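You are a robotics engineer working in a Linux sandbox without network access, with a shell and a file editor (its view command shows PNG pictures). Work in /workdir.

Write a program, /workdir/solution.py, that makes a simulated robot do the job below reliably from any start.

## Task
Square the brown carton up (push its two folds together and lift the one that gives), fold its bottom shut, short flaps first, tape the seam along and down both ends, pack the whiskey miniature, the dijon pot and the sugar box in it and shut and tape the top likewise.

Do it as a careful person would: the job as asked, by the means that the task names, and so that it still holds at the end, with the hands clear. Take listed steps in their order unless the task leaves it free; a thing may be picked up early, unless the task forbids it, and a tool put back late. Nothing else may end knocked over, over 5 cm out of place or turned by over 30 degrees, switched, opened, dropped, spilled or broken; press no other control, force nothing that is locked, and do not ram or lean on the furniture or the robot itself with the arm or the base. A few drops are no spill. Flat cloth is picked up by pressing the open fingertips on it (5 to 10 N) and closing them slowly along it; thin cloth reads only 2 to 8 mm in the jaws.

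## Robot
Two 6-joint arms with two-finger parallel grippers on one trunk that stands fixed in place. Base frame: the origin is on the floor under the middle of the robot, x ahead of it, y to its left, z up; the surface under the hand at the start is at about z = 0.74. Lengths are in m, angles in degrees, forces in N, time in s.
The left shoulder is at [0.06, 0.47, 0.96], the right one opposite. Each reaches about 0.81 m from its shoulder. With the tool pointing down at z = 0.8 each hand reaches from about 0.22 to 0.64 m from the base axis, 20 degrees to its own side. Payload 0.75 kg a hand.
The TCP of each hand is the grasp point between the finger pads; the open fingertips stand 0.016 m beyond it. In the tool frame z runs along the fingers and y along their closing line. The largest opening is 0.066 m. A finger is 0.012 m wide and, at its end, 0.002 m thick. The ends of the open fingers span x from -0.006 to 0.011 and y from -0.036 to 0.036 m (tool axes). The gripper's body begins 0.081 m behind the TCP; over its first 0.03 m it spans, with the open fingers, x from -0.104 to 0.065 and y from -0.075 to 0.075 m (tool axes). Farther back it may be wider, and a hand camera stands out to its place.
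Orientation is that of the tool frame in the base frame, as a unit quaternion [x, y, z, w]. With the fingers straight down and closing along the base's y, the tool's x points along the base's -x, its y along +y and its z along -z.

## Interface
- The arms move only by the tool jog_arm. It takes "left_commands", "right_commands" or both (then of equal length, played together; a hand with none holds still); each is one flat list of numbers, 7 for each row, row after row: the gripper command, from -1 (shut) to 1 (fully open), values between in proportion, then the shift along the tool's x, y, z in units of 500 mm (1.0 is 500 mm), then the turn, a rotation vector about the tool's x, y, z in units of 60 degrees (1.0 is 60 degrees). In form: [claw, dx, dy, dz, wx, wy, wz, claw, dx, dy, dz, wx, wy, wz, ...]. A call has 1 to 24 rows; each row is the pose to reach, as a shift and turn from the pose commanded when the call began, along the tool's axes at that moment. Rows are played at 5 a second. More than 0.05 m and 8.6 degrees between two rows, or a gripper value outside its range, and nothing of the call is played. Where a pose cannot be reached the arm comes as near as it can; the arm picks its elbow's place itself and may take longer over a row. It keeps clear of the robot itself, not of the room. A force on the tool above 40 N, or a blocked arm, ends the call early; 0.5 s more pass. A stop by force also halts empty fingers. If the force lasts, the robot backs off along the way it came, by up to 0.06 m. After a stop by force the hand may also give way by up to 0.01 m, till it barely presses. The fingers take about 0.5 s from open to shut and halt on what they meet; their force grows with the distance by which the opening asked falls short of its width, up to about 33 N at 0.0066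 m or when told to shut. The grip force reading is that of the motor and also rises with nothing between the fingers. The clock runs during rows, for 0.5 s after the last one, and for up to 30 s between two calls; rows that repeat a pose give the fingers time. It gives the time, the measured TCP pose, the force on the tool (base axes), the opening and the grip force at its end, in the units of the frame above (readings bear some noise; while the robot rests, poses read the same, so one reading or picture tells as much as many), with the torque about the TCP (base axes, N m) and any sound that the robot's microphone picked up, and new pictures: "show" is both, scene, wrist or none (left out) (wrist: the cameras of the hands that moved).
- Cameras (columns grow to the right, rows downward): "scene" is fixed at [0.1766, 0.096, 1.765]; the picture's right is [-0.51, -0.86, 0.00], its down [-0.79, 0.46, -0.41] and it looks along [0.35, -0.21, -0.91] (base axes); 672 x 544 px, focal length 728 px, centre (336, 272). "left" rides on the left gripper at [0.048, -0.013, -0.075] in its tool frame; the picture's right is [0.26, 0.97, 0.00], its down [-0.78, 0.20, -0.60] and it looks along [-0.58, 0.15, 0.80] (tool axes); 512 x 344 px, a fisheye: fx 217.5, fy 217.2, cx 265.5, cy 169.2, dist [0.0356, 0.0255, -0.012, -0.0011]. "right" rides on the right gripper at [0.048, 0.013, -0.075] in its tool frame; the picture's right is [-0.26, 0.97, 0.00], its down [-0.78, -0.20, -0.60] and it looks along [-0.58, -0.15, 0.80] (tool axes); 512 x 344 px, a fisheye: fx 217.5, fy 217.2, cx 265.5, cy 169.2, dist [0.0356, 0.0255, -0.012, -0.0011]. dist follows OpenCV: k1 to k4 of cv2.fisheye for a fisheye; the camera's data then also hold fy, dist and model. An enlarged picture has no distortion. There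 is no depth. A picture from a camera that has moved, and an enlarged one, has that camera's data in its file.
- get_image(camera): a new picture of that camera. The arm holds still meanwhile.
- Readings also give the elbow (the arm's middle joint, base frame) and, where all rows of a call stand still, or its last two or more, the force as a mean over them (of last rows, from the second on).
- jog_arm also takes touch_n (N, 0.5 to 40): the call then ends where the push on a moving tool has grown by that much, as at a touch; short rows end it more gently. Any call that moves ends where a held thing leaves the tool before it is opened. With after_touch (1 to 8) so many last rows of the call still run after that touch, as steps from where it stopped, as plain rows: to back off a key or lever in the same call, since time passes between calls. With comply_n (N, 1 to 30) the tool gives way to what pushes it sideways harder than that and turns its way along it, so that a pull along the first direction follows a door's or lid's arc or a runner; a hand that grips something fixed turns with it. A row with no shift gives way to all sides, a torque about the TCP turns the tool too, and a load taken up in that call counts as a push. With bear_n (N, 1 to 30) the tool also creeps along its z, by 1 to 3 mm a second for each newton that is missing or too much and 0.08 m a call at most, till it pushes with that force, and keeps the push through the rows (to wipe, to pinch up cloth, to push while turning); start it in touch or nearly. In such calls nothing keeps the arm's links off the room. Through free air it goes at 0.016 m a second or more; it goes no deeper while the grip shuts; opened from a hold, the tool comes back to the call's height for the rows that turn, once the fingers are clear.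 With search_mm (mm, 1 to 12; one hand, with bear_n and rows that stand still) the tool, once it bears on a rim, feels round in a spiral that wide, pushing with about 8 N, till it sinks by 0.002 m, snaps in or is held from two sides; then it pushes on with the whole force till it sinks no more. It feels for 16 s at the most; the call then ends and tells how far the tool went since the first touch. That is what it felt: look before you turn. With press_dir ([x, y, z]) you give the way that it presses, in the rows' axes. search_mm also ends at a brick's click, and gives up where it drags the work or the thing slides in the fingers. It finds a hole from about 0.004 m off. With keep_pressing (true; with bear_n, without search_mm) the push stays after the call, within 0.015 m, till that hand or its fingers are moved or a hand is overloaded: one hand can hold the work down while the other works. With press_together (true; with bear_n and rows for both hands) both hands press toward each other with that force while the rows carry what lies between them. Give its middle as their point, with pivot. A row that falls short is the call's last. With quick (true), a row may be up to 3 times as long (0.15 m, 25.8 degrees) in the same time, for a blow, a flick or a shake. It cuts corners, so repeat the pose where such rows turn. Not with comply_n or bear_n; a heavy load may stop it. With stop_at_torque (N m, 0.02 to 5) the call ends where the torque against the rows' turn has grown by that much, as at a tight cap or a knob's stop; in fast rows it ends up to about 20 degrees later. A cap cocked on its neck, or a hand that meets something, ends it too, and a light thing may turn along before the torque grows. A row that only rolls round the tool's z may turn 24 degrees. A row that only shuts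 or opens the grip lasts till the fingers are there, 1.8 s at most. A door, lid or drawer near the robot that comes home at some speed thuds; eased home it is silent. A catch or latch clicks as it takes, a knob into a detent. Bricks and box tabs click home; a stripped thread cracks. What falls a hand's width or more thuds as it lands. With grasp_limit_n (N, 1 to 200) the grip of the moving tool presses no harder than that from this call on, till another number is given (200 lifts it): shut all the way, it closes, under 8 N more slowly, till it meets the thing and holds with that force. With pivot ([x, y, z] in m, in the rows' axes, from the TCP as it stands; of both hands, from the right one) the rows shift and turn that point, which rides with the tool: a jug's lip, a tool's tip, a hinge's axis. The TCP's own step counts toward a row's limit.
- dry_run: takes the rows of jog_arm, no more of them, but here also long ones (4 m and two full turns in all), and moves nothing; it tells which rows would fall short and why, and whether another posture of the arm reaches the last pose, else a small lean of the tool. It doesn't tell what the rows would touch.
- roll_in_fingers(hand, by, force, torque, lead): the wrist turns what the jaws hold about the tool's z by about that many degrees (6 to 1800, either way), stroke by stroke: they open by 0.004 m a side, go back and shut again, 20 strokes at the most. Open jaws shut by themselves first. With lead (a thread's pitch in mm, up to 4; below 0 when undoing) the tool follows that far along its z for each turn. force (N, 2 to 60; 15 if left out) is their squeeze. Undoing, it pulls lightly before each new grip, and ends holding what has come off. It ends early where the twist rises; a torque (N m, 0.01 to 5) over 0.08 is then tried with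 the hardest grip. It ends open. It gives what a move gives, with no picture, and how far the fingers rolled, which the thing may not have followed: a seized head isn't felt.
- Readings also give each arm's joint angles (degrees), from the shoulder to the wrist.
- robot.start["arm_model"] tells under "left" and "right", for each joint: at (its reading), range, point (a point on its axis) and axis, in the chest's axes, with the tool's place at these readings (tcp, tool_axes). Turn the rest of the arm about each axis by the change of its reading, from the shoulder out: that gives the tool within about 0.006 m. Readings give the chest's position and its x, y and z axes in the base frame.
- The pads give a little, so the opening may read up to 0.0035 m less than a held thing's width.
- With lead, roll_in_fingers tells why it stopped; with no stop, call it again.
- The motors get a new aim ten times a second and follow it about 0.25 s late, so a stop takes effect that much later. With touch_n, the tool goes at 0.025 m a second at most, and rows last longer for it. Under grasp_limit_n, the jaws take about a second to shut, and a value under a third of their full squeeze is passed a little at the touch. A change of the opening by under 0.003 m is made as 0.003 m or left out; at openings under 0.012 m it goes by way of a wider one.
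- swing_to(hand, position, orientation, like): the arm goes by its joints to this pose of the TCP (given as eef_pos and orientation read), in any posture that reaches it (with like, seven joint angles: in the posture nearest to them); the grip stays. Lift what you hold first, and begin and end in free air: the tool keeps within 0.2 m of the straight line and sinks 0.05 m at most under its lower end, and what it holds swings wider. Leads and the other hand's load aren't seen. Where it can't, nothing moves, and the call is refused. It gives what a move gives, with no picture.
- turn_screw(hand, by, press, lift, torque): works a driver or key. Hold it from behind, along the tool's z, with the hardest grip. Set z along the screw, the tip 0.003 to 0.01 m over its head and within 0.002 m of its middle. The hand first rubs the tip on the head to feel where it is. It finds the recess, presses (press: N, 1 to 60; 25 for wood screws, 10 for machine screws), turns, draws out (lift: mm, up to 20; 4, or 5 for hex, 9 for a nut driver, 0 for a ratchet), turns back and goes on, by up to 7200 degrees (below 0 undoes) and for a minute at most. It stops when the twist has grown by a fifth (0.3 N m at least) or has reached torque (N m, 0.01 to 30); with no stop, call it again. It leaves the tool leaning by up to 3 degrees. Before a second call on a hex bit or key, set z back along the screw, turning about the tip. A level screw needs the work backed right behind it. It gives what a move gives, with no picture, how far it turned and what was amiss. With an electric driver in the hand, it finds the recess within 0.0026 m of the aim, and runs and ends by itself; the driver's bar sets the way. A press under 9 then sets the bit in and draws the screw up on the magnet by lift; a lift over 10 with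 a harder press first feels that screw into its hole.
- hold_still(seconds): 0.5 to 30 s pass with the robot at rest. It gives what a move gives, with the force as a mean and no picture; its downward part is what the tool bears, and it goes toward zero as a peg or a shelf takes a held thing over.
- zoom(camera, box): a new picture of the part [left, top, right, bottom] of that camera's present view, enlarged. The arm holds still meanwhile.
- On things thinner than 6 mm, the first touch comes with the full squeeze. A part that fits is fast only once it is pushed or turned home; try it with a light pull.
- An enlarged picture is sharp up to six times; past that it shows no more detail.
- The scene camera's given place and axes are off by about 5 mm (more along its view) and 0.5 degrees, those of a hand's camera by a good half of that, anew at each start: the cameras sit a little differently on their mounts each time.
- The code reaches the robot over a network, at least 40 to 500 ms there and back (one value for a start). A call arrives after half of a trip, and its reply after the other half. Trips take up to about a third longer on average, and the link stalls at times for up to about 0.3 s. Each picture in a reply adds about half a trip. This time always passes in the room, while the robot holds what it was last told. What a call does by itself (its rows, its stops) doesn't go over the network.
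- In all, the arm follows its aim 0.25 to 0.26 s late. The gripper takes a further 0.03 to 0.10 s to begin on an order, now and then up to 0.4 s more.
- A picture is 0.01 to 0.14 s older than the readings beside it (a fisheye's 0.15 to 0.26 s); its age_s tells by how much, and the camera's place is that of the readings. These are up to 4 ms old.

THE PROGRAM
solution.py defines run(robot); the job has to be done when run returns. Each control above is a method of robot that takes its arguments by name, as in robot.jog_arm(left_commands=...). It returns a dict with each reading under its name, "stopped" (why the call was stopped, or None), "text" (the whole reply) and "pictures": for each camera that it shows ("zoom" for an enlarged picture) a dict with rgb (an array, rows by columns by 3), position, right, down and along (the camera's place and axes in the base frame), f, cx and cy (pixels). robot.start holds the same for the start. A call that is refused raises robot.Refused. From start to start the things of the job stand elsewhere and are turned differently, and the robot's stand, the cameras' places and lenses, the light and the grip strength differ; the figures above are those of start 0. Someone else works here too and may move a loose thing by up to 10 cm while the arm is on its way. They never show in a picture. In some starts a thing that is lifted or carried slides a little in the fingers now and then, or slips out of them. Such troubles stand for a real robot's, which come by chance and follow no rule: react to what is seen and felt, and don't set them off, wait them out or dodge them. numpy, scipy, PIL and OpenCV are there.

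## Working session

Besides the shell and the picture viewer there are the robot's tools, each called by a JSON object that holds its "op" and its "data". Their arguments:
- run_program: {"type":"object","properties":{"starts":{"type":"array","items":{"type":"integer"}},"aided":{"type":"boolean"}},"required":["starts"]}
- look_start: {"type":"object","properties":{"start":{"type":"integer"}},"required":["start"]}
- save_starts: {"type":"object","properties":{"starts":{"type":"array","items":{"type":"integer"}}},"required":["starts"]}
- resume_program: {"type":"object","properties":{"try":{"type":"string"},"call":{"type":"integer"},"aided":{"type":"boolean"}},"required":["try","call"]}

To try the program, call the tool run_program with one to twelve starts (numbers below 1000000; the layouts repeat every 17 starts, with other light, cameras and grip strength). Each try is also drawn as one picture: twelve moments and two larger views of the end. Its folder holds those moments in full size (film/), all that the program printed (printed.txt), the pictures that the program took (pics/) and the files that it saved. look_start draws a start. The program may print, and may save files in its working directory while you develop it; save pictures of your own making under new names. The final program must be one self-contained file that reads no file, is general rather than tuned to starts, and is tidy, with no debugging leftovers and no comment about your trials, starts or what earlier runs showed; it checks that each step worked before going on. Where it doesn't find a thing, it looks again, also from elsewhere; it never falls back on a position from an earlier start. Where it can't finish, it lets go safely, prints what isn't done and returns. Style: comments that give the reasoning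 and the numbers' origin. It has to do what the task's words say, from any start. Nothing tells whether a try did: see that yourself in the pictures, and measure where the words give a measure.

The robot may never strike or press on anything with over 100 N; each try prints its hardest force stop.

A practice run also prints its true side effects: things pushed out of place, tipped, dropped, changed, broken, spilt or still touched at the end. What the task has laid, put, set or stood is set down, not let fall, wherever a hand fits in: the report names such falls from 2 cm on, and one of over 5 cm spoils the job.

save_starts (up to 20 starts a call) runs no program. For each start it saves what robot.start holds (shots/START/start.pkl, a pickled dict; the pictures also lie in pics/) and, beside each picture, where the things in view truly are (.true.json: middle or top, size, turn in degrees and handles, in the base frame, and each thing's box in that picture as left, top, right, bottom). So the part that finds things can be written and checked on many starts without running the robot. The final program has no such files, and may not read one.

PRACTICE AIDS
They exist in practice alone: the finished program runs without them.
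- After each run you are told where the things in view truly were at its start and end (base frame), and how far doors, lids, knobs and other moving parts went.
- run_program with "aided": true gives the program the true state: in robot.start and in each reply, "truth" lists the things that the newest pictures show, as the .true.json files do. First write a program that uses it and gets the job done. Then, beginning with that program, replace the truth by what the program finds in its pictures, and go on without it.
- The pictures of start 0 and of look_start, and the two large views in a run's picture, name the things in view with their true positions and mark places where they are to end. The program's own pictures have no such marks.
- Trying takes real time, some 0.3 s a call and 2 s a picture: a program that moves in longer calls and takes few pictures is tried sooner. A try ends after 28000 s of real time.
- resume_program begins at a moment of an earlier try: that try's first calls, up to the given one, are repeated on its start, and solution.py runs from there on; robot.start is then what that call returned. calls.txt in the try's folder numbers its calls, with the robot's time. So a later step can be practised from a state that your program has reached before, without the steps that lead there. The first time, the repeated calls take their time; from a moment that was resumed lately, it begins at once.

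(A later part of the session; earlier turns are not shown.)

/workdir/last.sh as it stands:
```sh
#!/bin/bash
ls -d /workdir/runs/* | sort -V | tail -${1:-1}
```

```bash
cd /workdir && cat src/g_bench.py src/i_erect.py src/z_job.py
```

```text
# ---------------------------------------------------------------------------
# The bench: what lies where, and looking after it
# ---------------------------------------------------------------------------

class Bench:
    """The robot with its picture of the board and the carton."""

    # Out of the scene camera's way. The left hand stays in front of its shoulder: a wall is beyond.
    REST = {'left': pose([0.28, 0.45, 1.1], DOWN), 'right': pose([0.25, -0.72, 1.1], rot(Z, -30) @ DOWN)}

    def __init__(self, robot):
        self.rig = Rig(robot)
        self.left, self.right = self.arms = self.rig.arms
        self.sight = Sight(self.rig)
        self.board = None
        self.flat = True
        self.skew = 0.0
        self.upper, self.lower = dict.fromkeys(SIDE_OF, 0.0), 0.0  # the flaps' angles
        self.turning = None  # during a turn: the pose, skew and flaps that it should end with

    @property
    def carton(self):
        """The carton's pose; the small tilt that it has, or seems to have, is left out."""
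        T = self.sight.carton
        return pose(T[:3, 3], rot(Z, heading(T[:3, 0])) @ (np.eye(3) if T[2, 2] > 0.7 else rot(X, 90)))

    @property
    def top(self):
        """The pose of the middle of the upper seam."""
        return shift(self.carton, (HINGE_LONG + CARD / 2) * Z)

    def plates(self, shape=None):
        if self.flat:
            return flat_panels()
        skew, *upper = [self.skew, *self.upper.values()] if shape is None else shape
        return panels(skew, upper, [self.lower] * 4)

    def place(self, y, z):
        """The place to work at: in easy reach, on the board, and with room for the gun before the leaflet."""
        bx, by = self.board[:2, 3]
        return np.array([np.clip(0.41, bx - 0.075, bx + 0.02), min(y, by + BOARD_HALF[1] - 0.095), z])

    def station(self, height):
        """The carton's pose for taping, worked out from the arms' geometry.

        Far out it is turned right, so that the right arm is not stretched at the far end;
        close in it is turned left, so that its forearm does not run out of roll at the near end.
        """
        x = self.place(0, 0)[0]
        y, turn = (np.interp(x, [0.367, 0.427], ends) for ends in ([-0.045, -0.07], [5, -4]))
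        return pose(self.place(y, BOARD + height), rot(Z, turn))

    def is_at(self, T):
        distance, angle = apart(self.carton, T)
        return distance < 0.018 and angle < 5

    def rest(self, *arms):
        self.rig.travel({arm: self.REST[arm.name] for arm in arms or self.arms})

    def overviews(self):
        """Pictures of the whole bench: the scene camera's, then the hands' from on high."""
        self.rest()
        yield self.sight.picture('scene')
        for arm, y in ((self.right, -0.25), (self.left, -0.1), (self.right, -0.1)):
            self.rig.travel({arm: arm.viewing(np.array([0.42, y, BOARD]), 0.42 * Z + 0.08 * arm.out)})
            yield self.sight.picture(arm.name)
            self.rest(arm)

    def find_flat(self):
        """Find the board and the flat carton on it afresh."""
        for pic in self.overviews():
            board, on_rim = find_rectangle(pic, BOARD, BOARD_HALF, 'grey', 'brown', range(-6, 7, 2))
            flat, on_edge = find_rectangle(pic, BOARD + 0.008, (HINGE_LONG + FLAP, FOLD), 'brown', 'grey',
                                           range(-45, 46, 3))
            self.sight.expect(shift(flat, -0.008 * Z), [0.015, 0.015, 0.0007], [0.2, 0.2, 2.5])
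            if on_rim > 0.25 and on_edge > 0.35 and self.sight.learn(pic, self.plates):
                self.board = board
                return
        raise Trouble('the flat carton is not to be seen on the board')

    def calibrate(self):
        """Each hand looks at the flat carton in four postures; that tells the errors of its readings."""
        for _ in range(3):
            self.find_flat()
            before, pics = self.sight.carton, []
            for arm in self.arms:
                for side, back, up, spin in ((0.1, 0.05, 0.3, 0), (0.16, -0.03, 0.28, 60),
                                             (0.06, 0.12, 0.27, -45), (0.22, 0.1, 0.3, 20)):
                    view = arm.viewing(before[:3, 3], side * arm.out - back * X + up * Z, -spin * arm.out[1])
                    self.rig.travel({arm: view}, {arm: OPEN}, height=0.9)
                    pics.append(self.sight.picture(arm.name))
                self.rest(arm)
            # A carton that was moved meanwhile would be taken for an error of the arm.
            self.find_flat()
            if apart(before, self.sight.carton)[0] > 0.012:
                continue
            for pic in pics[::2]:
                self.sight.learn_mount(pic)
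            taken = [pic['camera'] for pic in pics if self.sight.learn(pic, self.plates)]
            if min(taken.count(arm.name) for arm in self.arms) >= 2:
                return self.find_flat()
        raise Trouble("the hands' cameras do not agree on where the carton is")

    @staticmethod
    def lying(skew):
        """The pose of the carton that lies on a long wall, in the frame that it had when flat."""
        return pose([0, 0.07 - SHORT * sin(skew), CARD / 2 + SHORT * cos(skew)], rot(Z, -90) @ rot(X, 90))

    def find_lying(self, F):
        """See how far the carton has come open from lying flat at F: square, part of the way, or not at all."""
        self.rest()
        pic = self.sight.picture('scene')
        self.flat, self.skew = False, 3.0
        self.expect(F @ self.lying(self.skew), 0.012)
        if self.sight.learn(pic, self.plates, [self.skew, 0, 0, 0, 0], [3, 0, 0, 0, 0], least=0.6):
            return
        found = {skew: self.sight.search(pic, self.plates([skew, 0, 0, 0, 0]), F @ self.lying(skew))
                 for skew in range(3, 90, 12)}
        self.skew = max(found, key=lambda skew: found[skew][0])
        self.flat = self.skew > 80
        self.expect(found[self.skew][1])

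    def expect(self, T, by=0.008, turn=3.0):
        """The carton has been put at about T."""
        self.sight.expect(T, [by, by, 0.0007 if self.flat else 0.002], [0.2, 0.2, turn] if self.flat else [1, 1, turn])

    def assume(self, T, skew, upper, lower):
        self.skew, self.upper, self.lower = skew, upper, lower
        self.expect(T)

    def look_again(self):
        """After trouble the carton may have been pushed aside, and a turn may or may not have come off."""
        if self.flat:
            return
        if self.turning:
            pic, found = self.sight.picture('scene'), []
            for T, *shape in ((self.carton, self.skew, self.upper, self.lower), self.turning):
                self.assume(T, *shape)
                found.append((*self.sight.search(pic, self.plates(), T), *shape))
            self.assume(*max(found, key=lambda f: f[0])[1:])
        self.inspect()

    def glance(self, cameras, swing=8):
        """Take in pictures from where the cameras are; returns those that show the carton as expected."""
        shape, spread = ([], []) if self.flat else ([self.skew, *self.upper.values()], [3] + [swing] * 4)
        pics = [self.sight.picture(camera) for camera in cameras]
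        return [pic for pic in pics if self.sight.learn(pic, self.plates, shape, spread)]

    def inspect(self, *arms):
        """Look at the carton from both sides, and measure its place, its skew and its flaps."""
        arms = arms or self.arms
        for attempt in range(3):
            middle = self.carton[:3, 3] + 0.03 * Z
            self.rig.travel({arm: arm.viewing(middle, 0.16 * arm.out + (0.06 * attempt - 0.05) * X + 0.25 * Z)
                             for arm in arms}, dict.fromkeys(arms, OPEN))
            self.expect(self.sight.carton, 0.008 * (1 + attempt))
            pics = self.glance([arm.name for arm in arms] + ['scene'], swing=12)
            if sum(pic['camera'] != 'scene' for pic in pics) >= (len(arms) if attempt == 0 else 1):
                return self.measure(pics)
            pic = self.sight.picture(arms[0].name)
            if attempt == 0:
                self.rest(*arms)
                pic = self.sight.picture('scene')
            self.expect(self.sight.search(pic, self.plates(), self.carton)[1])
        raise Trouble('the carton is not to be seen as it should be')

    def measure(self, pics):
        """Try each flap through its whole swing, and the skew, against the pictures."""
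        views = [(pic, Edges(pic, colours(pic)['brown'])) for pic in map(self.sight.corrected, pics)]
        if not self.flat:
            shape = [self.skew, *self.upper.values()]
            for i, values in enumerate([self.skew + np.arange(-12, 13)] + [np.arange(-120, 131, 3)] * 4):
                if i in (1, 2) and min(shape[3:]) > 35:
                    continue  # the short flaps are under the long ones
                # Where the pictures tell little, what was expected decides.
                shape[i] = max(values, key=lambda v: self.sight.agreement(
                    views, self.sight.carton, self.plates(shape[:i] + [v] + shape[i + 1:])) - 0.05 * abs(v - shape[i]))
            self.skew, self.upper = shape[0], dict(zip(SIDE_OF, shape[1:]))
        return [pic for pic, _ in views]


# ---------------------------------------------------------------------------
# Squaring the carton up and turning it
# ---------------------------------------------------------------------------

LYING = 0.0735  # height of the carton's middle over the board: on a long wall,
ON_FLAPS = HINGE_LONG + FLAP  # on the ends of its open flaps,
ON_BOTTOM = 0.054  # and on its shut bottom
# Fingertips aimed this near to the middle, 8 and 5 mm into the walls, hold the carton by its ends or its sides.
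END_GAP, SIDE_GAP = LONG + CARD / 2 - 0.008, SHORT + CARD / 2 - 0.005
ROLL, ASKEW = 20, 20  # hands rolled by the first have joint travel left for a carton that is turned by the second


def slanted(arm, tilt):
    """Tool axes that point down and in from the arm's own side, closing along y."""
    return rot(X, -arm.out[1] * tilt) @ DOWN


def draw_in(bench):
    """Slide the flat carton, under a fingertip, to where both hands reach its folds."""
    rig, arm = bench.rig, bench.right
    for attempt in range(5):
        bench.find_flat()
        # The right hand has to clear the gun, and the left one needs board under it.
        way = bench.place(np.clip(-0.11, *bench.board[1, 3] + [0.1, 0.19]), BOARD) - bench.carton[:3, 3]
        if norm(way[:2]) < 0.03:
            return
        T = tip_at(put(bench.carton, [0, 0, 0.012]) + 0.03 * level(way), slanted(arm, 20))
        rig.travel({arm: shift(T, 0.02 * Z)}, {arm: SHUT}, Goods.LOW)
        # Aiming 11 mm too low presses with about 11 N. Away from the shoulder, friction digs the tip in and doubles that.
        outward = max(0.0, level(way) @ level(T[:3, 3] - arm.shoulder))
        rig.go({arm: shift(T, -(0.011 - 0.006 * outward + 0.001 * attempt) * Z)}, step=0.006)
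        dbg('press', round(outward, 1), arm.force.round())
        for _ in range(3):  # the dragging finger trails its command
            rig.by({arm: (T[:3, 3] + way - arm.pose[:3, 3]) * [1, 1, 0]}, step=0.015)
            dbg('drag', arm.force.round(), ((arm.pose - arm.goal)[:3, 3] * 1e3).round())
        rig.by({arm: 0.05 * Z})
    raise Trouble('the flat carton does not slide to the middle')


def square_up(bench):
    """Push the folds together, lift the right one, which gives, and bend the creases past square."""
    # The flat carton gives only if the right fold is pushed just over its crease, which lies 8.4 mm up.
    for height in (0.0094, 0.0102, 0.0086, 0.0094, 0.011, 0.0078, 0.009, 0.0098):
        if bench.flat:
            draw_in(bench)
            bench.inspect()
        opener = Opener(bench)
        try:
            if opener.buckle(height) if bench.flat else opener.take_up():
                opener.swing()
        except Trouble as why:
            print(f'Squaring up again: {why}')
        opener.let_go()
        bench.find_lying(opener.flat)
        if not bench.flat:
            bench.inspect()
            if abs(bench.skew) <= 8:
                return
    raise Trouble('the carton does not stay square')


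class Opener:
    """Opens the carton between both hands. The fingers are shut, since one alone wedges itself into a fold.

    The long wall on the board stays there: the left hand stops it, and the right one swings the rest up.
    """

    PUSH = 0.011  # the arms are soft: aiming this far into both folds presses with about 15 N

    def __init__(self, bench):
        self.rig, self.left, self.right = bench.rig, bench.left, bench.right
        self.flat = bench.carton if bench.flat else bench.carton @ inv(bench.lying(bench.skew))  # its frame when flat
        self.flat[2, 3] = BOARD
        self.angle = 0 if bench.flat else 90 - bench.skew
        self.zero = dict.fromkeys(bench.arms, 0.0)  # where each hand feels the board

    def at(self, arm, inward, z, tilt=35):
        return self.flat @ tip_at((FOLD - inward) * arm.out + (z + self.zero[arm]) * Z, slanted(arm, tilt))

    def tip(self, arm):
        return put(inv(self.flat) @ arm.pose, FINGERTIP * Z) - self.zero[arm] * Z

    def rising(self, angle, push):
        """The right fold, which swings up about the short wall's lower crease, 0.14 m from it."""
        return self.at(self.right, push + 0.14 * (1 - cos(angle)), 0.005 + 0.14 * sin(angle),
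                       np.interp(angle, [22, 80], [35, 45]))

    def lifting(self, angle, push):
        """The left fold, which swings up about the other end of the long wall, 0.2 m from it."""
        return self.at(self.left, push + 0.2 * (1 - cos(angle)), 0.2 * sin(angle), 35 + min(10, angle / 2))

    def take_up(self):
        """Bring the shut fingertips beside both folds."""
        ready = {self.left: self.lifting(0, -0.016), self.right: self.rising(self.angle, -0.016)}
        self.rig.travel({arm: shift(T, 0.03 * Z) for arm, T in ready.items()}, dict.fromkeys(ready, SHUT),
                        Goods.LOW + 0.15 * sin(self.angle))
        self.rig.reach({arm: shift(T, 0.002 * Z) for arm, T in ready.items()})
        return True

    def buckle(self, height):
        """Start the flat carton opening; False if it does not give."""
        rig, left, right = self.rig, self.left, self.right
        self.take_up()
        # A millimetre matters here, so both hands feel for the board. A tip's corner is 1 mm under its middle.
        for arm in rig.arms:
            for z in np.arange(-0.001, -0.012, -0.0015):
                before = self.tip(arm)[2]
                rig.go({arm: self.at(arm, -0.016, z)}, step=0.004, rest=1)
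                if self.tip(arm)[2] > max(z + 0.003, before - 0.0004):
                    break
            dbg('zero', round(z * 1e3, 1), arm.force.round())
            self.zero[arm] = self.tip(arm)[2] - 0.0011
        rig.go({arm: self.at(arm, -0.016, 0.02) for arm in rig.arms}, step=0.008)
        # A moving hand does not keep its height, so the right one stands still and the carton is pushed onto it.
        aim_at = height + 0.004
        rig.go({left: self.at(left, -0.009, -0.001), right: self.at(right, -0.006, aim_at)}, step=0.004)
        for _ in range(8):
            lacking = height - self.tip(right)[2]
            if abs(lacking) < 0.0004:
                break
            aim_at += 0.7 * lacking
            rig.go({right: self.at(right, -0.006, aim_at)}, step=0.002)
        dbg('set', [round(z * 1e3, 1) for z in self.zero.values()], [round(self.tip(a)[2] * 1e3, 1) for a in rig.arms])
        self.flat = shift(self.flat, -0.008 * self.flat[:3, 1])
        rig.go({left: self.at(left, 0.008, -0.001)}, step=0.004)
        across = norm(self.tip(left) - self.tip(right))
        dbg('touch', [round(self.tip(a)[2] * 1e3, 1) for a in rig.arms], round(left.force[1]), round(right.force[1]))
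        for self.angle in (9, 14, 19, 24, 29):
            rig.go({left: self.lifting(0, self.PUSH), right: self.rising(self.angle, self.PUSH)}, step=0.004)
            dbg('lift', self.angle, round((norm(self.tip(left) - self.tip(right)) - across) * 1e3, 1), left.force.round(), right.force.round())
            # It gives at about 15 N; much more would only drive the tips into the folds.
            if -right.force[1] > 23:
                break
        # Open by that much, it is 10 mm shorter from fold to fold; fingers that slipped off feel nothing.
        if norm(self.tip(left) - self.tip(right)) < across - 0.007 and 5 < norm(right.force) and self.angle == 29:
            return True
        rig.go({left: self.at(left, 0.004, 0.001), right: self.at(right, 0.004, height)}, step=0.004)
        return False

    def swing(self):
        rig, left, right, push = self.rig, self.left, self.right, self.PUSH
        angles = [a for a in (20, 35, 50, 65, 80) if a >= min(self.angle, 80)]
        rig.go({left: self.lifting(0, push), right: [self.rising(a, push) for a in angles]}, step=0.008)
        dbg('up', left.force.round(), right.force.round())
        # The creases spring back by 45 degrees, so the carton is folded on by that much the other way.
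        angles = (10, 25, 35, 42, 44)
        rig.go({left: [self.lifting(a, push + 0.003) for a in angles],
                right: [self.rising(min(88, 80 + a / 3), push + 0.003) for a in angles]}, step=0.008)
        dbg('over', left.force.round(), right.force.round(), peek('over', 'left'))
        rig.go({left: [self.lifting(a, push) for a in (40, 30, 20, 10)]}, step=0.008)
        rig.go({left: self.lifting(2, push - 0.005), right: self.rising(84, push - 0.01)}, step=0.008)

    def let_go(self):
        self.rig.by({arm: 0.02 * arm.out + 0.002 * Z for arm in self.rig.arms}, step=0.006)
        self.rig.by({arm: 0.02 * arm.out + 0.02 * Z for arm in self.rig.arms}, step=0.008)
        dbg(peek('let go', 'right'))


def clamping(bench, middle, roll, lift, gap, yaw=0.0):
    """Both hands with their fingertips toward each other, gap off the middle, the wrists lifted a little."""
    poses, yaw = {}, np.clip(yaw, -ASKEW, ASKEW)
    for arm in bench.arms:
        R = rot(X, arm.out[1] * lift) @ rot(Y, roll) @ aim(-arm.out, arm.out[1] * X)
        poses[arm] = pose(middle, rot(Z, yaw)) @ tip_at(gap * arm.out, R)
    return poses


def clamp(bench, middle, roll, gap, yaw):
    """Take the carton between two walls. Two fingertips on one side and one on the other keep it from spinning.

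    The hands come down clear of flaps that hang outward; at the board, the wrists are
    lifted by 12 degrees for the cameras to clear it.
    """
    rig = bench.rig
    rig.travel(clamping(bench, middle + 0.03 * Z, roll, 25, gap + 0.085, yaw), {bench.left: OPEN, bench.right: SHUT})
    rig.reach(clamping(bench, middle, roll, 12, gap + 0.026, yaw))
    rig.go(clamping(bench, middle, roll, 12, gap, yaw), step=0.004)


def lead(bench, way, step):
    """Move both hands through a list of clampings."""
    bench.rig.go({arm: [poses[arm] for poses in way] for arm in bench.arms}, step=step)


def unclamp(bench, middle, roll, lift, gap, yaw=0.0):
    lead(bench, [clamping(bench, middle, roll, lift, gap + 0.03, yaw),
                 clamping(bench, middle + 0.02 * Z, roll, lift + 10, gap + 0.085, yaw)], 0.01)


def turn_between(bench, start, yaw, gap, rolls, high, end):
    """Carry the carton from start to end between the hands, and roll it on the way."""
    first, last, lift = rolls[0], rolls[-1], 12 if end[2] < 0.85 else 0
    clamp(bench, start, first, gap, yaw)
    lead(bench, [clamping(bench, start + 0.03 * Z, first, 10, gap, yaw)]
         + [clamping(bench, np.array([*end[:2], high]), roll, 0, gap) for roll in rolls]
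         + [clamping(bench, end + 0.012 * Z, last, lift, gap)], 0.012)
    bench.rig.go(clamping(bench, end - 0.002 * Z, last, lift, gap), step=0.004)
    unclamp(bench, end, last, lift, gap)


def stand_on_flaps(bench):
    """Stand the carton on its top flaps, bottom up."""
    if bench.carton[2, 2] < 0.7:
        B, end = bench.carton, bench.place(-0.04, BOARD + ON_FLAPS)
        bench.turning = pose(end, rot(Z, -90)), bench.skew, bench.upper, bench.lower
        turn_between(bench, B[:3, 3], heading(B[:3, 0]) + 90, END_GAP, ROLL + np.arange(0, 91, 30),
                     end[2] + 0.05, end)
        bench.assume(*bench.turning)
        bench.inspect()
    bench.turning = None


def turn_over(bench):
    """Turn the carton onto its taped bottom. It is held off its middle, so that the hands end clear of the board."""
    if not bench.lower:
        B, end = bench.carton, bench.station(ON_BOTTOM)[:3, 3]
        bench.turning = pose(end), -bench.skew, dict.fromkeys(SIDE_OF, 0.0), 90.0
        turn_between(bench, B[:3, 3] - 0.02 * Z, heading(B[:3, 0]), SIDE_GAP, range(180, -1, -30), 0.925,
                     end + 0.02 * Z)
        bench.assume(*bench.turning)
        bench.inspect()
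    bench.turning = None


def bring(bench, end=None):
    """Slide the standing carton, between its long walls, to the pose end or else to its station."""
    end = bench.station(bench.carton[2, 3] - BOARD) if end is None else end
    for _ in range(4):
        if bench.is_at(end):
            return
        B = bench.carton
        way = [shift(blend(B, end, t), max(0.0, 0.825 - end[2, 3]) * Z) for t in np.linspace(0, 1, 5)]
        way = [(T[:3, 3], heading(T[:3, 0])) for T in way]
        clamp(bench, way[0][0], ROLL, SIDE_GAP, way[0][1])
        lead(bench, [clamping(bench, middle, ROLL, 12, SIDE_GAP, yaw) for middle, yaw in way], 0.006)
        unclamp(bench, way[-1][0], ROLL, 12, SIDE_GAP, way[-1][1])
        bench.expect(end)
        bench.inspect()
    raise Trouble('the carton does not slide into place')


class Job:
    def __init__(self, robot):
        self.bench = Bench(robot)
        self.goods = Goods(self.bench)
        self.gun = Gun(self.bench)

    def steps(self):
        bench = self.bench
        return [('finding the carton', bench.calibrate),
                ('setting the goods aside', self.goods.set_aside),
                ('squaring the carton up', lambda: square_up(bench)),
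                ('standing it bottom up', lambda: stand_on_flaps(bench)),
                ("folding the bottom's short flaps", lambda: fold_bottom_ends(bench)),
                ('turning it lengthwise', lambda: turn_lengthwise(bench)),
                ("folding the bottom's long flaps", lambda: fold_sides(bench)),
                ('taping the bottom', lambda: tape_seam(bench, self.gun)),
                ('turning the carton over', lambda: turn_over(bench)),
                ('opening its top', lambda: open_top(bench)),
                ('packing the goods', self.goods.pack),
                ('shutting the top', lambda: fold_top(bench)),
                ('taping the top', lambda: tape_seam(bench, self.gun)),
                ('taking the hands clear', bench.rest)]

    def attempt(self, name, step):
        """Do a step; after trouble, let go, look at the carton afresh and take the step up again."""
        for again in range(3):
            try:
                if again:
                    self.bench.look_again()
                step()
                return True
            except (Trouble, self.bench.rig.robot.Refused) as why:
                print(f'Trouble with {name}: {why}.')
                dbg('TROUBLE', why, traceback.format_exc()[-500:])
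                self.let_go()
        return False

    def let_go(self):
        """Set down what the hands hold and take them clear, as far as that can be done."""
        bench, rig = self.bench, self.bench.rig

        def set_down():
            for arm in bench.arms:
                if arm.holding:
                    arm.holding = None
                    rig.feel(arm, shift(arm.goal, (TABLE + 0.02 - arm.goal[2, 3]) * Z), 5, 0.0)

        def back_off():
            rig.grip({arm: min(OPEN, arm.opening + 0.012) for arm in bench.arms})
            rig.by({arm: -0.06 * arm.goal[:3, 2] for arm in bench.arms}, step=0.01)

        for tidy in [self.gun.put_back] * self.gun.is_raised() + [set_down, back_off, bench.rest]:
            try:
                tidy()
            except (Trouble, rig.robot.Refused) as why:
                print(f'While letting go: {why}')


def run(robot):
    job = Job(robot)
    steps = job.steps()
    for i, (name, step) in enumerate(steps):
        if not job.attempt(name, step):
            print('Not done: ' + '; '.join(name for name, _ in steps[i:]) + '.')
            return
    print('The carton is packed and taped at both ends.')
```

```bash
cd /workdir && cat dev/shim.py dev/go.py dev/ed.py lg.sh; cat src/h_goods.py
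```

```text
# ===================== development shim (not part of the final file) =====================
import pickle, os, sys, time, traceback
from collections import Counter
np.set_printoptions(precision=3, suppress=True, linewidth=170)
class Spy:
    def __init__(s, robot):
        s.r = robot; s.start = robot.start; s.Refused = robot.Refused; s.truth = {}; s.fresh = {}; s.n = 0; s.note(robot.start)
    def note(s, r):
        if 'time_s' in r: s.time = r['time_s']
        if r.get('truth'):
            s.fresh = {t['name'].replace('brown carton ', ''): t for t in r['truth']}; s.truth.update(s.fresh)
        s.last = r
    def __getattr__(s, name):
        f = getattr(s.r, name)
        def g(**kw):
            r = f(**kw); s.n += 1; s.note(r)
            if r.get('stopped') and 'as was asked' not in r['stopped'] and not ('left the tool' in r['stopped'] and not JOB.bench.left.holding and not JOB.bench.right.holding): print('[stop]', s.n, end=' '); log('  [stop]', s.n, r['stopped'][:120])
            for h in re.findall(r'heard: (.*)',r.get('text','')):
                if HEAR: log('  heard',s.n,h[:60])
            return r
        return g
    def angles(s):
        return ' '.join(sorted(k.replace(' flap', '').replace(' bottom', 'B').replace(' top', 'T').replace(' wall', 'W') + f'={t["now"]:.0f}' for k, t in s.fresh.items() if 'now' in t))

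def box_true(T):
    g=lambda k:np.array(T[k]['centre'])
    walls={'left':'left wall','right':'right wall','back':'back wall','front':'brown carton'}
    have={k:g(v) for k,v in walls.items() if v in T}
    if 'left' in have and 'right' in have: return (have['left']+have['right'])/2, unit(have['left']-have['right'])
    if 'back' in have and 'front' in have and 'back wall' in T:
        ez=-np.array(T['back wall']['axis']); return (have['back']+have['front'])/2, np.cross(unit(have['back']-have['front']),ez)
    return None,None
SPY=None; QUIET=False; HEAR=True
LOGF=None
def log(*a,end='\n'):
    global LOGF
    LOGF=LOGF or open('log.txt','w',buffering=1)
    print(*a,file=LOGF,end=end)
def dbg(*a): log(' ',*a,'#',SPY.n)
def note(tag=''):
    if not SPY.fresh: return log(' ',tag,'#',SPY.n)
    c,ex=box_true(SPY.fresh); B=JOB.bench.sight.carton
    e='' if c is None else f"true {c.round(3)} yaw {wrap(heading(ex),180):.1f} err {((B[:3,3]-c)*1e3).round(0)} {wrap(heading(B[:3,0])-heading(ex),180):.1f}"
    log(' ',tag,'#',SPY.n,e,SPY.angles())
def peek(tag='',cam='scene'):
    SPY.get_image(camera=cam); note(tag)
def hand(arm,tag=''):
    log(' ',tag,arm.name[0],'p',arm.pose[:3,3].round(3),'lag',((arm.pose-arm.goal)[:3,3]*1e3).round(0),'F',arm.force.round(0),'o',arm.opening)
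_learn=Sight.learn
def learn(self,pic,*a,**k):
    r=_learn(self,pic,*a,**k); QS.append(f"{pic['camera'][0]}{self.quality:.2f}{'' if r else '!'}"); return r
Sight.learn=learn; QS=[]
_inspect=Bench.inspect
def inspect_(self,*a,**k):
    QS.clear()
    try: return _inspect(self,*a,**k)
    finally: QUIET or note(f"inspect {' '.join(QS)} skew {self.skew:.0f} {[int(v) for v in self.upper.values()]}")
Bench.inspect=inspect_
class Pick(pickle.Pickler):
    def persistent_id(s,o):
        if isinstance(o,Spy): return ('spy','')
        if isinstance(o,type) and globals().get(o.__name__) is o and o.__module__ not in ('builtins','numpy'): return ('cls',o.__name__)
class Unpick(pickle.Unpickler):
    def persistent_load(s,p): return SPY if p[0]=='spy' else globals()[p[1]]
def drive(robot,until=99):
    global SPY,JOB
    SPY=Spy(robot); first=0; key=lambda r:f"/workdir/state/job/{r['time_s']:.1f}_{r['left_eef_pos'][0]:.4f}_{r['right_eef_pos'][1]:.4f}.pkl"
    os.makedirs('/workdir/state/job',exist_ok=True)
    if robot.start['time_s']>0:
        nums=lambda f:np.array([float(v) for v in os.path.basename(f)[:-4].split('_')])
        f=min(os.listdir('/workdir/state/job'),key=lambda f:(np.abs(nums(f)-nums(key(robot.start)))*[1,300,300]).sum())
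        JOB,first,SPY.n=Unpick(open('/workdir/state/job/'+f,'rb')).load()
        if not hasattr(JOB,'gun'): JOB.gun=Gun(JOB.bench)
        if not hasattr(JOB.bench,'turning'): JOB.bench.turning=None; JOB.goods.aside={k:tuple(T[:2,3]) for k,T in JOB.goods.at.items()}
    else: JOB=Job(SPY)
    for i,(name,step) in list(enumerate(JOB.steps()))[first:until]:
        t0=time.time()
        if not JOB.attempt(name,step): peek(); return False
        r=JOB.bench.rig.call('hold_still',seconds=0.5); Pick(open(key(r),'wb')).dump((JOB,i+1,SPY.n))
        print(f"D{i}#{SPY.n}",end=' '); log(f"D{i}#{SPY.n} t={r['time_s']:.0f}")
    return True
def gun_true():
    t=SPY.fresh.get('red tape gun')
    if t is None: return None
    c=np.array(t['centre']); d=c-np.array(t['handles'][0]); y=JOB.bench.right.pose[:3,1]
    if np.cross(d,y)@JOB.bench.right.pose[:3,2]>0: y=-y
    n=unit(np.cross(d,y)); ex=rot(n,-np.degrees(np.arctan2(0.017,0.094)))@unit(d); R=np.column_stack([ex,np.cross(n,ex),n])
    return pose(c+R@[0.1425,-0.0515,0],R)
def spy_gun(top,tag=''):
    SPY.get_image(camera='right'); G=gun_true(); a=JOB.bench.right
    if G is None: return print(tag)
    tag=re.sub(r'np.\w+64|[()]','',str(tag))
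    if isinstance(tag,str): tag=re.sub(r'(\.\d{3})\d+',r'\1',tag)
    c,_=box_true(SPY.fresh); g=inv(top)@G; r=inv(top)@a.pose@inv(JOB.gun.hand); psi=lambda g:round(np.degrees(np.arctan2(g[0,0],-g[2,0])))
    log('  ',tag,'true',(g[:3,3]*1e3).round().astype(int),psi(g),'read',(r[:3,3]*1e3).round().astype(int),psi(r),'F',a.force.round().astype(int),'' if c is None else ((c-top[:3,3]+0.052*Z)*1e3).round().astype(int))

def st(tag,F):
    b=JOB.bench; SPY.get_image(camera='left'); T=dict(SPY.fresh); SPY.get_image(camera='right'); T.update(SPY.fresh)
    tp=lambda a:(put(inv(F)@a.pose,FINGERTIP*Z)*1e3).round().astype(int); w=lambda k:(put(inv(F),T[k]['centre'])*1e3).round().astype(int) if k in T else None
    print(' ',str(tag).replace('np.float64',''),'F',round(b.left.force[1]),round(b.right.force[1]),[T[k]['now'] for k in ('left wall',) if k in T],end=';')
def keep_gun(g,pic):
    SPY.get_image(camera='scene'); G=gun_true()
    if G is None: SPY.get_image(camera='right'); G=gun_true()
    os.makedirs('/workdir/state/gun',exist_ok=True); pickle.dump((pic,g.arm.pose,g.hand,G),open(f'/workdir/state/gun/{SPY.time:.1f}.pkl','wb')); return ''
def gun_err(tag):
    SPY.get_image(camera='scene'); G=gun_true(); a=JOB.bench.right
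    if G is None: SPY.get_image(camera='right'); G=gun_true()
    if G is None: return log(' ',tag,'no gun')
    f=lambda H:f"{((H[:3,3]-Gun.GRIP[:3,3])*1e3).round().astype(int)} {rotvec(H[:3,:3]@Gun.GRIP[:3,:3].T).round().astype(int)}"
    log(' ',tag,'#',SPY.n,'true',f(inv(G)@a.pose),'est',f(JOB.gun.hand),'roller err',(((a.pose@inv(JOB.gun.hand))[:3,3]-G[:3,3])*1e3).round().astype(int),'o',a.opening)
def after(cls,name,fn):
    old=getattr(cls,name)
    def new(s,*a,**k):
        r=old(s,*a,**k); fn(name+(f' {r:.3f}' if isinstance(r,(float,np.integer)) else '')); return r
    setattr(cls,name,new)
for n_ in ('settle',): after(Gun,n_,gun_err)
def load_state(robot,t):
    global SPY,JOB
    SPY=Spy(robot); f=min(os.listdir('/workdir/state/job'),key=lambda f:abs(float(f.split('_')[0])-t)); log(f)
    JOB,first,SPY.n=Unpick(open('/workdir/state/job/'+f,'rb')).load()
    for a in JOB.bench.arms: a.read(robot.start); a.jaws=SHUT if a.opening<0.03 else a.opening; a.sync()
    return JOB.bench
def run(robot):
    drive(robot)
def sub(f,a,b):
    f='/workdir/src/'+f if '/' not in f else f
    s=open(f).read(); assert s.count(a)==1,(f,a[:60],s.count(a)); open(f,'w').write(s.replace(a,b))
def between(f,a,b,new):
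    f='/workdir/src/'+f if '/' not in f else f
    s=open(f).read(); i=s.index(a); j=s.index(b,i+1) if b else len(s); open(f,'w').write(s[:i]+new+s[j:])
#!/bin/bash
# lg.sh [n last runs] : compact logs
for d in $(/workdir/last.sh ${1:-1}); do echo "== $(basename $d)"; sed -E 's/np.float64//g; s/ (back|front|left|right)[BTW]=-?[0-9]+//g' $d/log.txt | grep -vE "${SKIP:-confirm|^  t }" | cut -c1-${W:-170}; done


# ---------------------------------------------------------------------------
# The goods: the left hand sets them aside, and later packs them
# ---------------------------------------------------------------------------

class Goods:
    # In front of the left shoulder, beyond the hands that turn the carton, and far enough apart for the fingers.
    ASIDE = [(0.31, 0.46), (0.43, 0.46), (0.55, 0.46)]
    LOW = 0.87  # a hand above this height passes over the goods
    HIGH = 0.96  # and above this one, what it carries passes over the carton
    # In the carton: x, y, and how the hand is turned and tilted there. The goods are 11 mm or more from each
    # other and the walls, and out of the far flap's swing. The tilt shortens the reach to the farthest place.
    SLOTS = {'sugar box': (-0.002, 0.031, -90, 0), 'whiskey miniature': (-0.002, -0.035, -90, -20),
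             'dijon pot': (-0.062, 0.0, 0, 0)}

    def __init__(self, bench):
        self.bench, self.rig, self.sight, self.arm = bench, bench.rig, bench.sight, bench.left
        self.at = {}     # where each was last seen or put
        self.aside = {}  # where each waits to be packed

    def spot(self, name, pic, near):
        """The good's pose in a picture, or None; patches of its colour are tried from the nearest on."""
        good, edges = GOODS[name], Edges(pic)
        patches = [pixel for pixel, _ in blobs(pic, good.colour, BOARD + 0.04, 0.00012)]
        patches.sort(key=lambda pixel: norm(on_plane(pic, pixel, BOARD + 0.04) - near))
        for pixel in patches[:3]:
            if norm(on_plane(pic, pixel, BOARD + 0.04) - near) < 0.4:
                T, quality = fit_good(pic, edges, good, pixel, self.bench.board)
                if quality > 0.5:
                    return T
        return None

    def find(self, name, height=LOW):
        """Look from right above where the good should be; failing that, all over the left of the bench."""
        places = [self.at[name][:3, 3]] if name in self.at else []
        places += [np.array([x, y, BOARD + 0.04]) for y in (0.1, 0.35, -0.1) for x in (0.33, 0.52)]
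        for place in places:
            for _ in range(3):
                away = level(place - self.arm.shoulder)
                view = self.arm.viewing(place, (height - 0.64) * Z - 0.05 * away, heading(away))
                self.rig.travel({self.arm: view}, {self.arm: OPEN}, height)
                T = self.spot(name, self.sight.picture('left'), place)
                if T is None:
                    break
                self.at[name] = T
                if norm((T[:3, 3] - place)[:2]) < 0.04:
                    return T
                place = T[:3, 3]
        raise Trouble(f'the {name} is not to be found')

    def clear(self, T, name, floor):
        """Can the open hand be at T: within reach, off the ground, the wall, the carton and the other goods?"""
        fingers = [[x, s * y, z] for s in (1, -1) for x, y, z in ((0, 0.046, -0.01), (0, 0.056, -0.035), (0, 0.066, -0.06))]
        points = put(T, np.vstack([HULL, fingers, [[0, 0, -0.1], [0, 0, -0.15], [0, 0, -0.2]]]))
        beside = [(np.hypot(*(points - P[:3, 3])[:, :2].T) < 0.042) & (points[:, 2] < P[2, 3] + 0.06)
                  for other, P in self.at.items() if other != name]
        if not self.bench.flat:
            # The flaps that hang outward take up 0.07 m all round.
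            beside.append((np.abs(put(inv(self.bench.carton), points)) < [LONG + 0.07, SHORT + 0.07, 0.12]).all(1))
        return (points[:, 2].min() > floor + 0.003 and points[:, 1].max() < 0.6 and not np.any(beside)
                and self.arm.easy(T, 0.6, 7, 2) and self.arm.solve(self.hover(T)) is not None)

    @staticmethod
    def hover(T):
        """Where the hand waits with its fingertips just over the good."""
        return shift(T, 0.055 * Z - 0.015 * T[:3, 2])

    def grasps(self, name):
        """The ways to take a good, as (pose, width, cost). The hand tilts about its closing line only."""
        good, T = GOODS[name], self.at[name]
        R, middle = T[:3, :3], T[:3, 3]
        square, standing = good.size[0] != good.size[1], R[2, 2] > 0.8
        if square:
            # Across its narrow way the jaws have room to close on it askew, and turn it straight.
            lines = [(rot(Z, askew) @ R[:, k] * s, good.size[k], abs(askew)) for k in (0, 1) for s in (1, -1)
                     for askew in (0, 10, -10, 20, -20)[:1 + 4 * k] if abs(R[2, k]) < 0.5]
        elif standing:
            lines = [(R @ rot(Z, a) @ X, good.size[0], 0) for a in range(0, 360, 20)]
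        else:
            lines = [(s * level(np.cross(R[:, 2], Z)), good.size[0], 0) for s in (1, -1)]
        up = R[:, 2] if standing else Z
        point = middle + good.grip * up if standing else middle + 0.004 * Z
        floor = middle[2] - np.abs(R[2]) @ good.size / 2
        tilts = [s * tilt for tilt in (0, 10, 20, 30, 40, 50, 55, 60, 70) for s in (1, -1)][1:]
        found = [(pose(point, aim(-up, line) @ rot(Y, tilt)), width, 1200 * width + 3 * askew)
                 for line, width, askew in lines for tilt in tilts]
        # A nearly straight arm is a last resort, and so is taking it with the very ends of the fingers.
        found += [(G @ pose(-0.009 * Z), width, cost + 100) for G, width, cost in found if G[2, 2] > -0.7]
        return [(G, width, cost + 4000 * max(0, norm(self.arm.wrist(G)) - 0.565) + 60 * (not self.arm.easy(G, 0.6, 7)))
                for G, width, cost in found if self.clear(G, name, max(floor, TABLE))]

    def confirm(self, name):
        """A look from where the hand is: the good's pose if it is where it was taken to be, or None."""
        pic = self.sight.picture('left')
        T, quality = fit_solid(pic, Edges(pic), GOODS[name].parts, self.at[name],
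                               [0.004, 0.004, 0.002, 0.5, 0.5, 0.5], tries=2)
        dbg('confirm',name[:5],round(quality,2))
        return T if quality > 0.4 else None

    def carry(self, name, G, width, Q, height, descent=0.025):
        """Take a good at G and set it down at Q, feeling its way for the last of the descent.

        False if it has moved or slipped and has to be found again.
        """
        arm, rig, T = self.arm, self.rig, self.at[name]
        rig.travel({arm: self.hover(G)}, {arm: OPEN}, height)
        # A last look from close by, since someone may have moved it.
        now = self.confirm(name)
        if now is None:
            return False
        G = shift(G, (now - T)[:3, 3] * [1, 1, 0])
        rig.reach({arm: self.hover(G)})
        if rig.feel(arm, G, 12, 0.008) > 0.008:
            rig.go({arm: self.hover(G)})
            return False
        rig.grip({arm: SHUT})
        held = lambda: width - 0.008 < arm.opening < width + 0.005
        if not held():
            rig.grip({arm: OPEN})
            rig.go({arm: self.hover(G)})
            return False
        arm.holding = name
        try:
            # It may have slid down in the fingers, but not by 30 mm: then it is on something, and goes back.
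            for place, way in ((Q, descent), (G, 0.025)):
                rig.travel({arm: shift(place, way * Z)}, height=height)
                if not held():
                    raise Slipped(name)
                if rig.feel(arm, shift(place, -0.015 * Z), 5, 0.022) < 0.045:
                    break
        except Slipped:
            self.at[name] = pose([*arm.pose[:2, 3], BOARD + 0.04])
            return False
        finally:
            if not held():
                arm.holding = None
        arm.holding = None
        rig.grip({arm: min(OPEN, arm.opening + 0.012)})
        self.at[name] = arm.pose @ inv(G) @ now
        rig.go({arm: [shift(arm.goal, descent * Z), arm.above(arm.goal, height)]}, step=0.015)
        return place is Q

    def set_aside(self):
        """Stand the goods in a row on the left, the nearest first: the carton needs the room."""
        if not self.aside:
            self.bench.rest()
            pic = self.sight.picture('scene')
            for name in GOODS:
                T = self.spot(name, pic, put(self.bench.board, [0, 0.35, 0.04]))
                self.at[name] = self.find(name) if T is None else T
            order = sorted(GOODS, key=lambda name: norm(self.at[name][:3, 3] - self.arm.shoulder))
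            self.aside = dict(zip(order, self.ASIDE))
        for name, place in self.aside.items():
            self.stand(name, place)

    def stand(self, name, place, height=LOW):
        """Bring a good to a place on the table, upright."""
        good = GOODS[name]
        for _ in range(6):
            T = self.find(name, height)
            standing = T[2, 2] > 0.8
            if standing and norm(T[:2, 3] - place) < 0.03:
                return
            targets = [(0, pose([*place, TABLE + good.size[2] / 2], rot(Z, a))) for a in range(0, 360, 20)]
            if not standing:
                # If it cannot be stood up from where it lies, it is first laid down the right way round.
                lying = TABLE + np.abs(T[2, :3]) @ good.size / 2
                targets += [(200 + abs(a) / 2, pose([*place, lying], rot(Z, a + 90 - heading(T[:3, 2])) @ T[:3, :3]))
                            for a in range(-60, 61, 20)]
            plans = []
            for G, width, effort in self.grasps(name):
                for cost, target in targets:
                    Q = target @ inv(T) @ G
                    tilts = np.degrees(np.arccos(np.clip([-G[2, 2], -Q[2, 2]], -1, 1)))
                    plans.append((cost + tilts.max() + tilts.sum() / 4 + effort + 0.1 * apart(G, Q)[1]
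                                  + 0.1 * apart(G, self.arm.pose)[1], G, width, Q))
            plan = next((plan for plan in sorted(plans, key=lambda p: p[0]) if self.clear(plan[3], name, TABLE)), None)
            if plan is None:
                raise Trouble(f'the hand cannot get at the {name}')
            self.carry(name, *plan[1:], height)
        raise Trouble(f'the {name} could not be stood aside')

    def is_packed(self, T):
        x, y, z = put(inv(self.bench.carton), T[:3, 3])
        return abs(x) < LONG - 0.01 and abs(y) < SHORT - 0.01 and z < 0.01

    def pack(self):
        """Stand the goods in the carton, which is first brought near to the left hand."""
        bench = self.bench
        for name, (x, y, turn, tilt) in self.SLOTS.items():
            good = GOODS[name]
            for _ in range(5):
                bring(bench, pose(bench.place(0.02, BOARD + ON_BOTTOM)))
                bench.rest(bench.right)
                T = self.find(name, self.HIGH)
                if self.is_packed(T):
                    break
                # The hand takes it as it will hold it in the carton, a little high, for the rail to clear the flaps.
                slot = bench.carton @ pose([x, y, good.size[2] / 2 - HINGE_SHORT], rot(Z, turn) @ DOWN @ rot(Y, tilt))
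                Q = shift(slot, (good.grip + 0.006) * Z)
                ways = [(cost + apart(G, Q)[1] / 4, G, width) for G, width, cost in self.grasps(name)
                        if width == min(good.size) and norm(G[2, :3] - Q[2, :3]) < 0.08]
                if T[2, 2] < 0.8 or not ways:
                    self.stand(name, self.aside[name], self.HIGH)
                    continue
                _, G, width = min(ways, key=lambda way: way[0])
                done = self.carry(name, shift(G, 0.006 * Z), width, Q, self.HIGH, descent=0.11) and self.confirm(name) is not None
                bench.inspect(self.arm)
                if done and self.is_packed(self.at[name]):
                    break
            else:
                raise Trouble(f'the {name} could not be packed')
```

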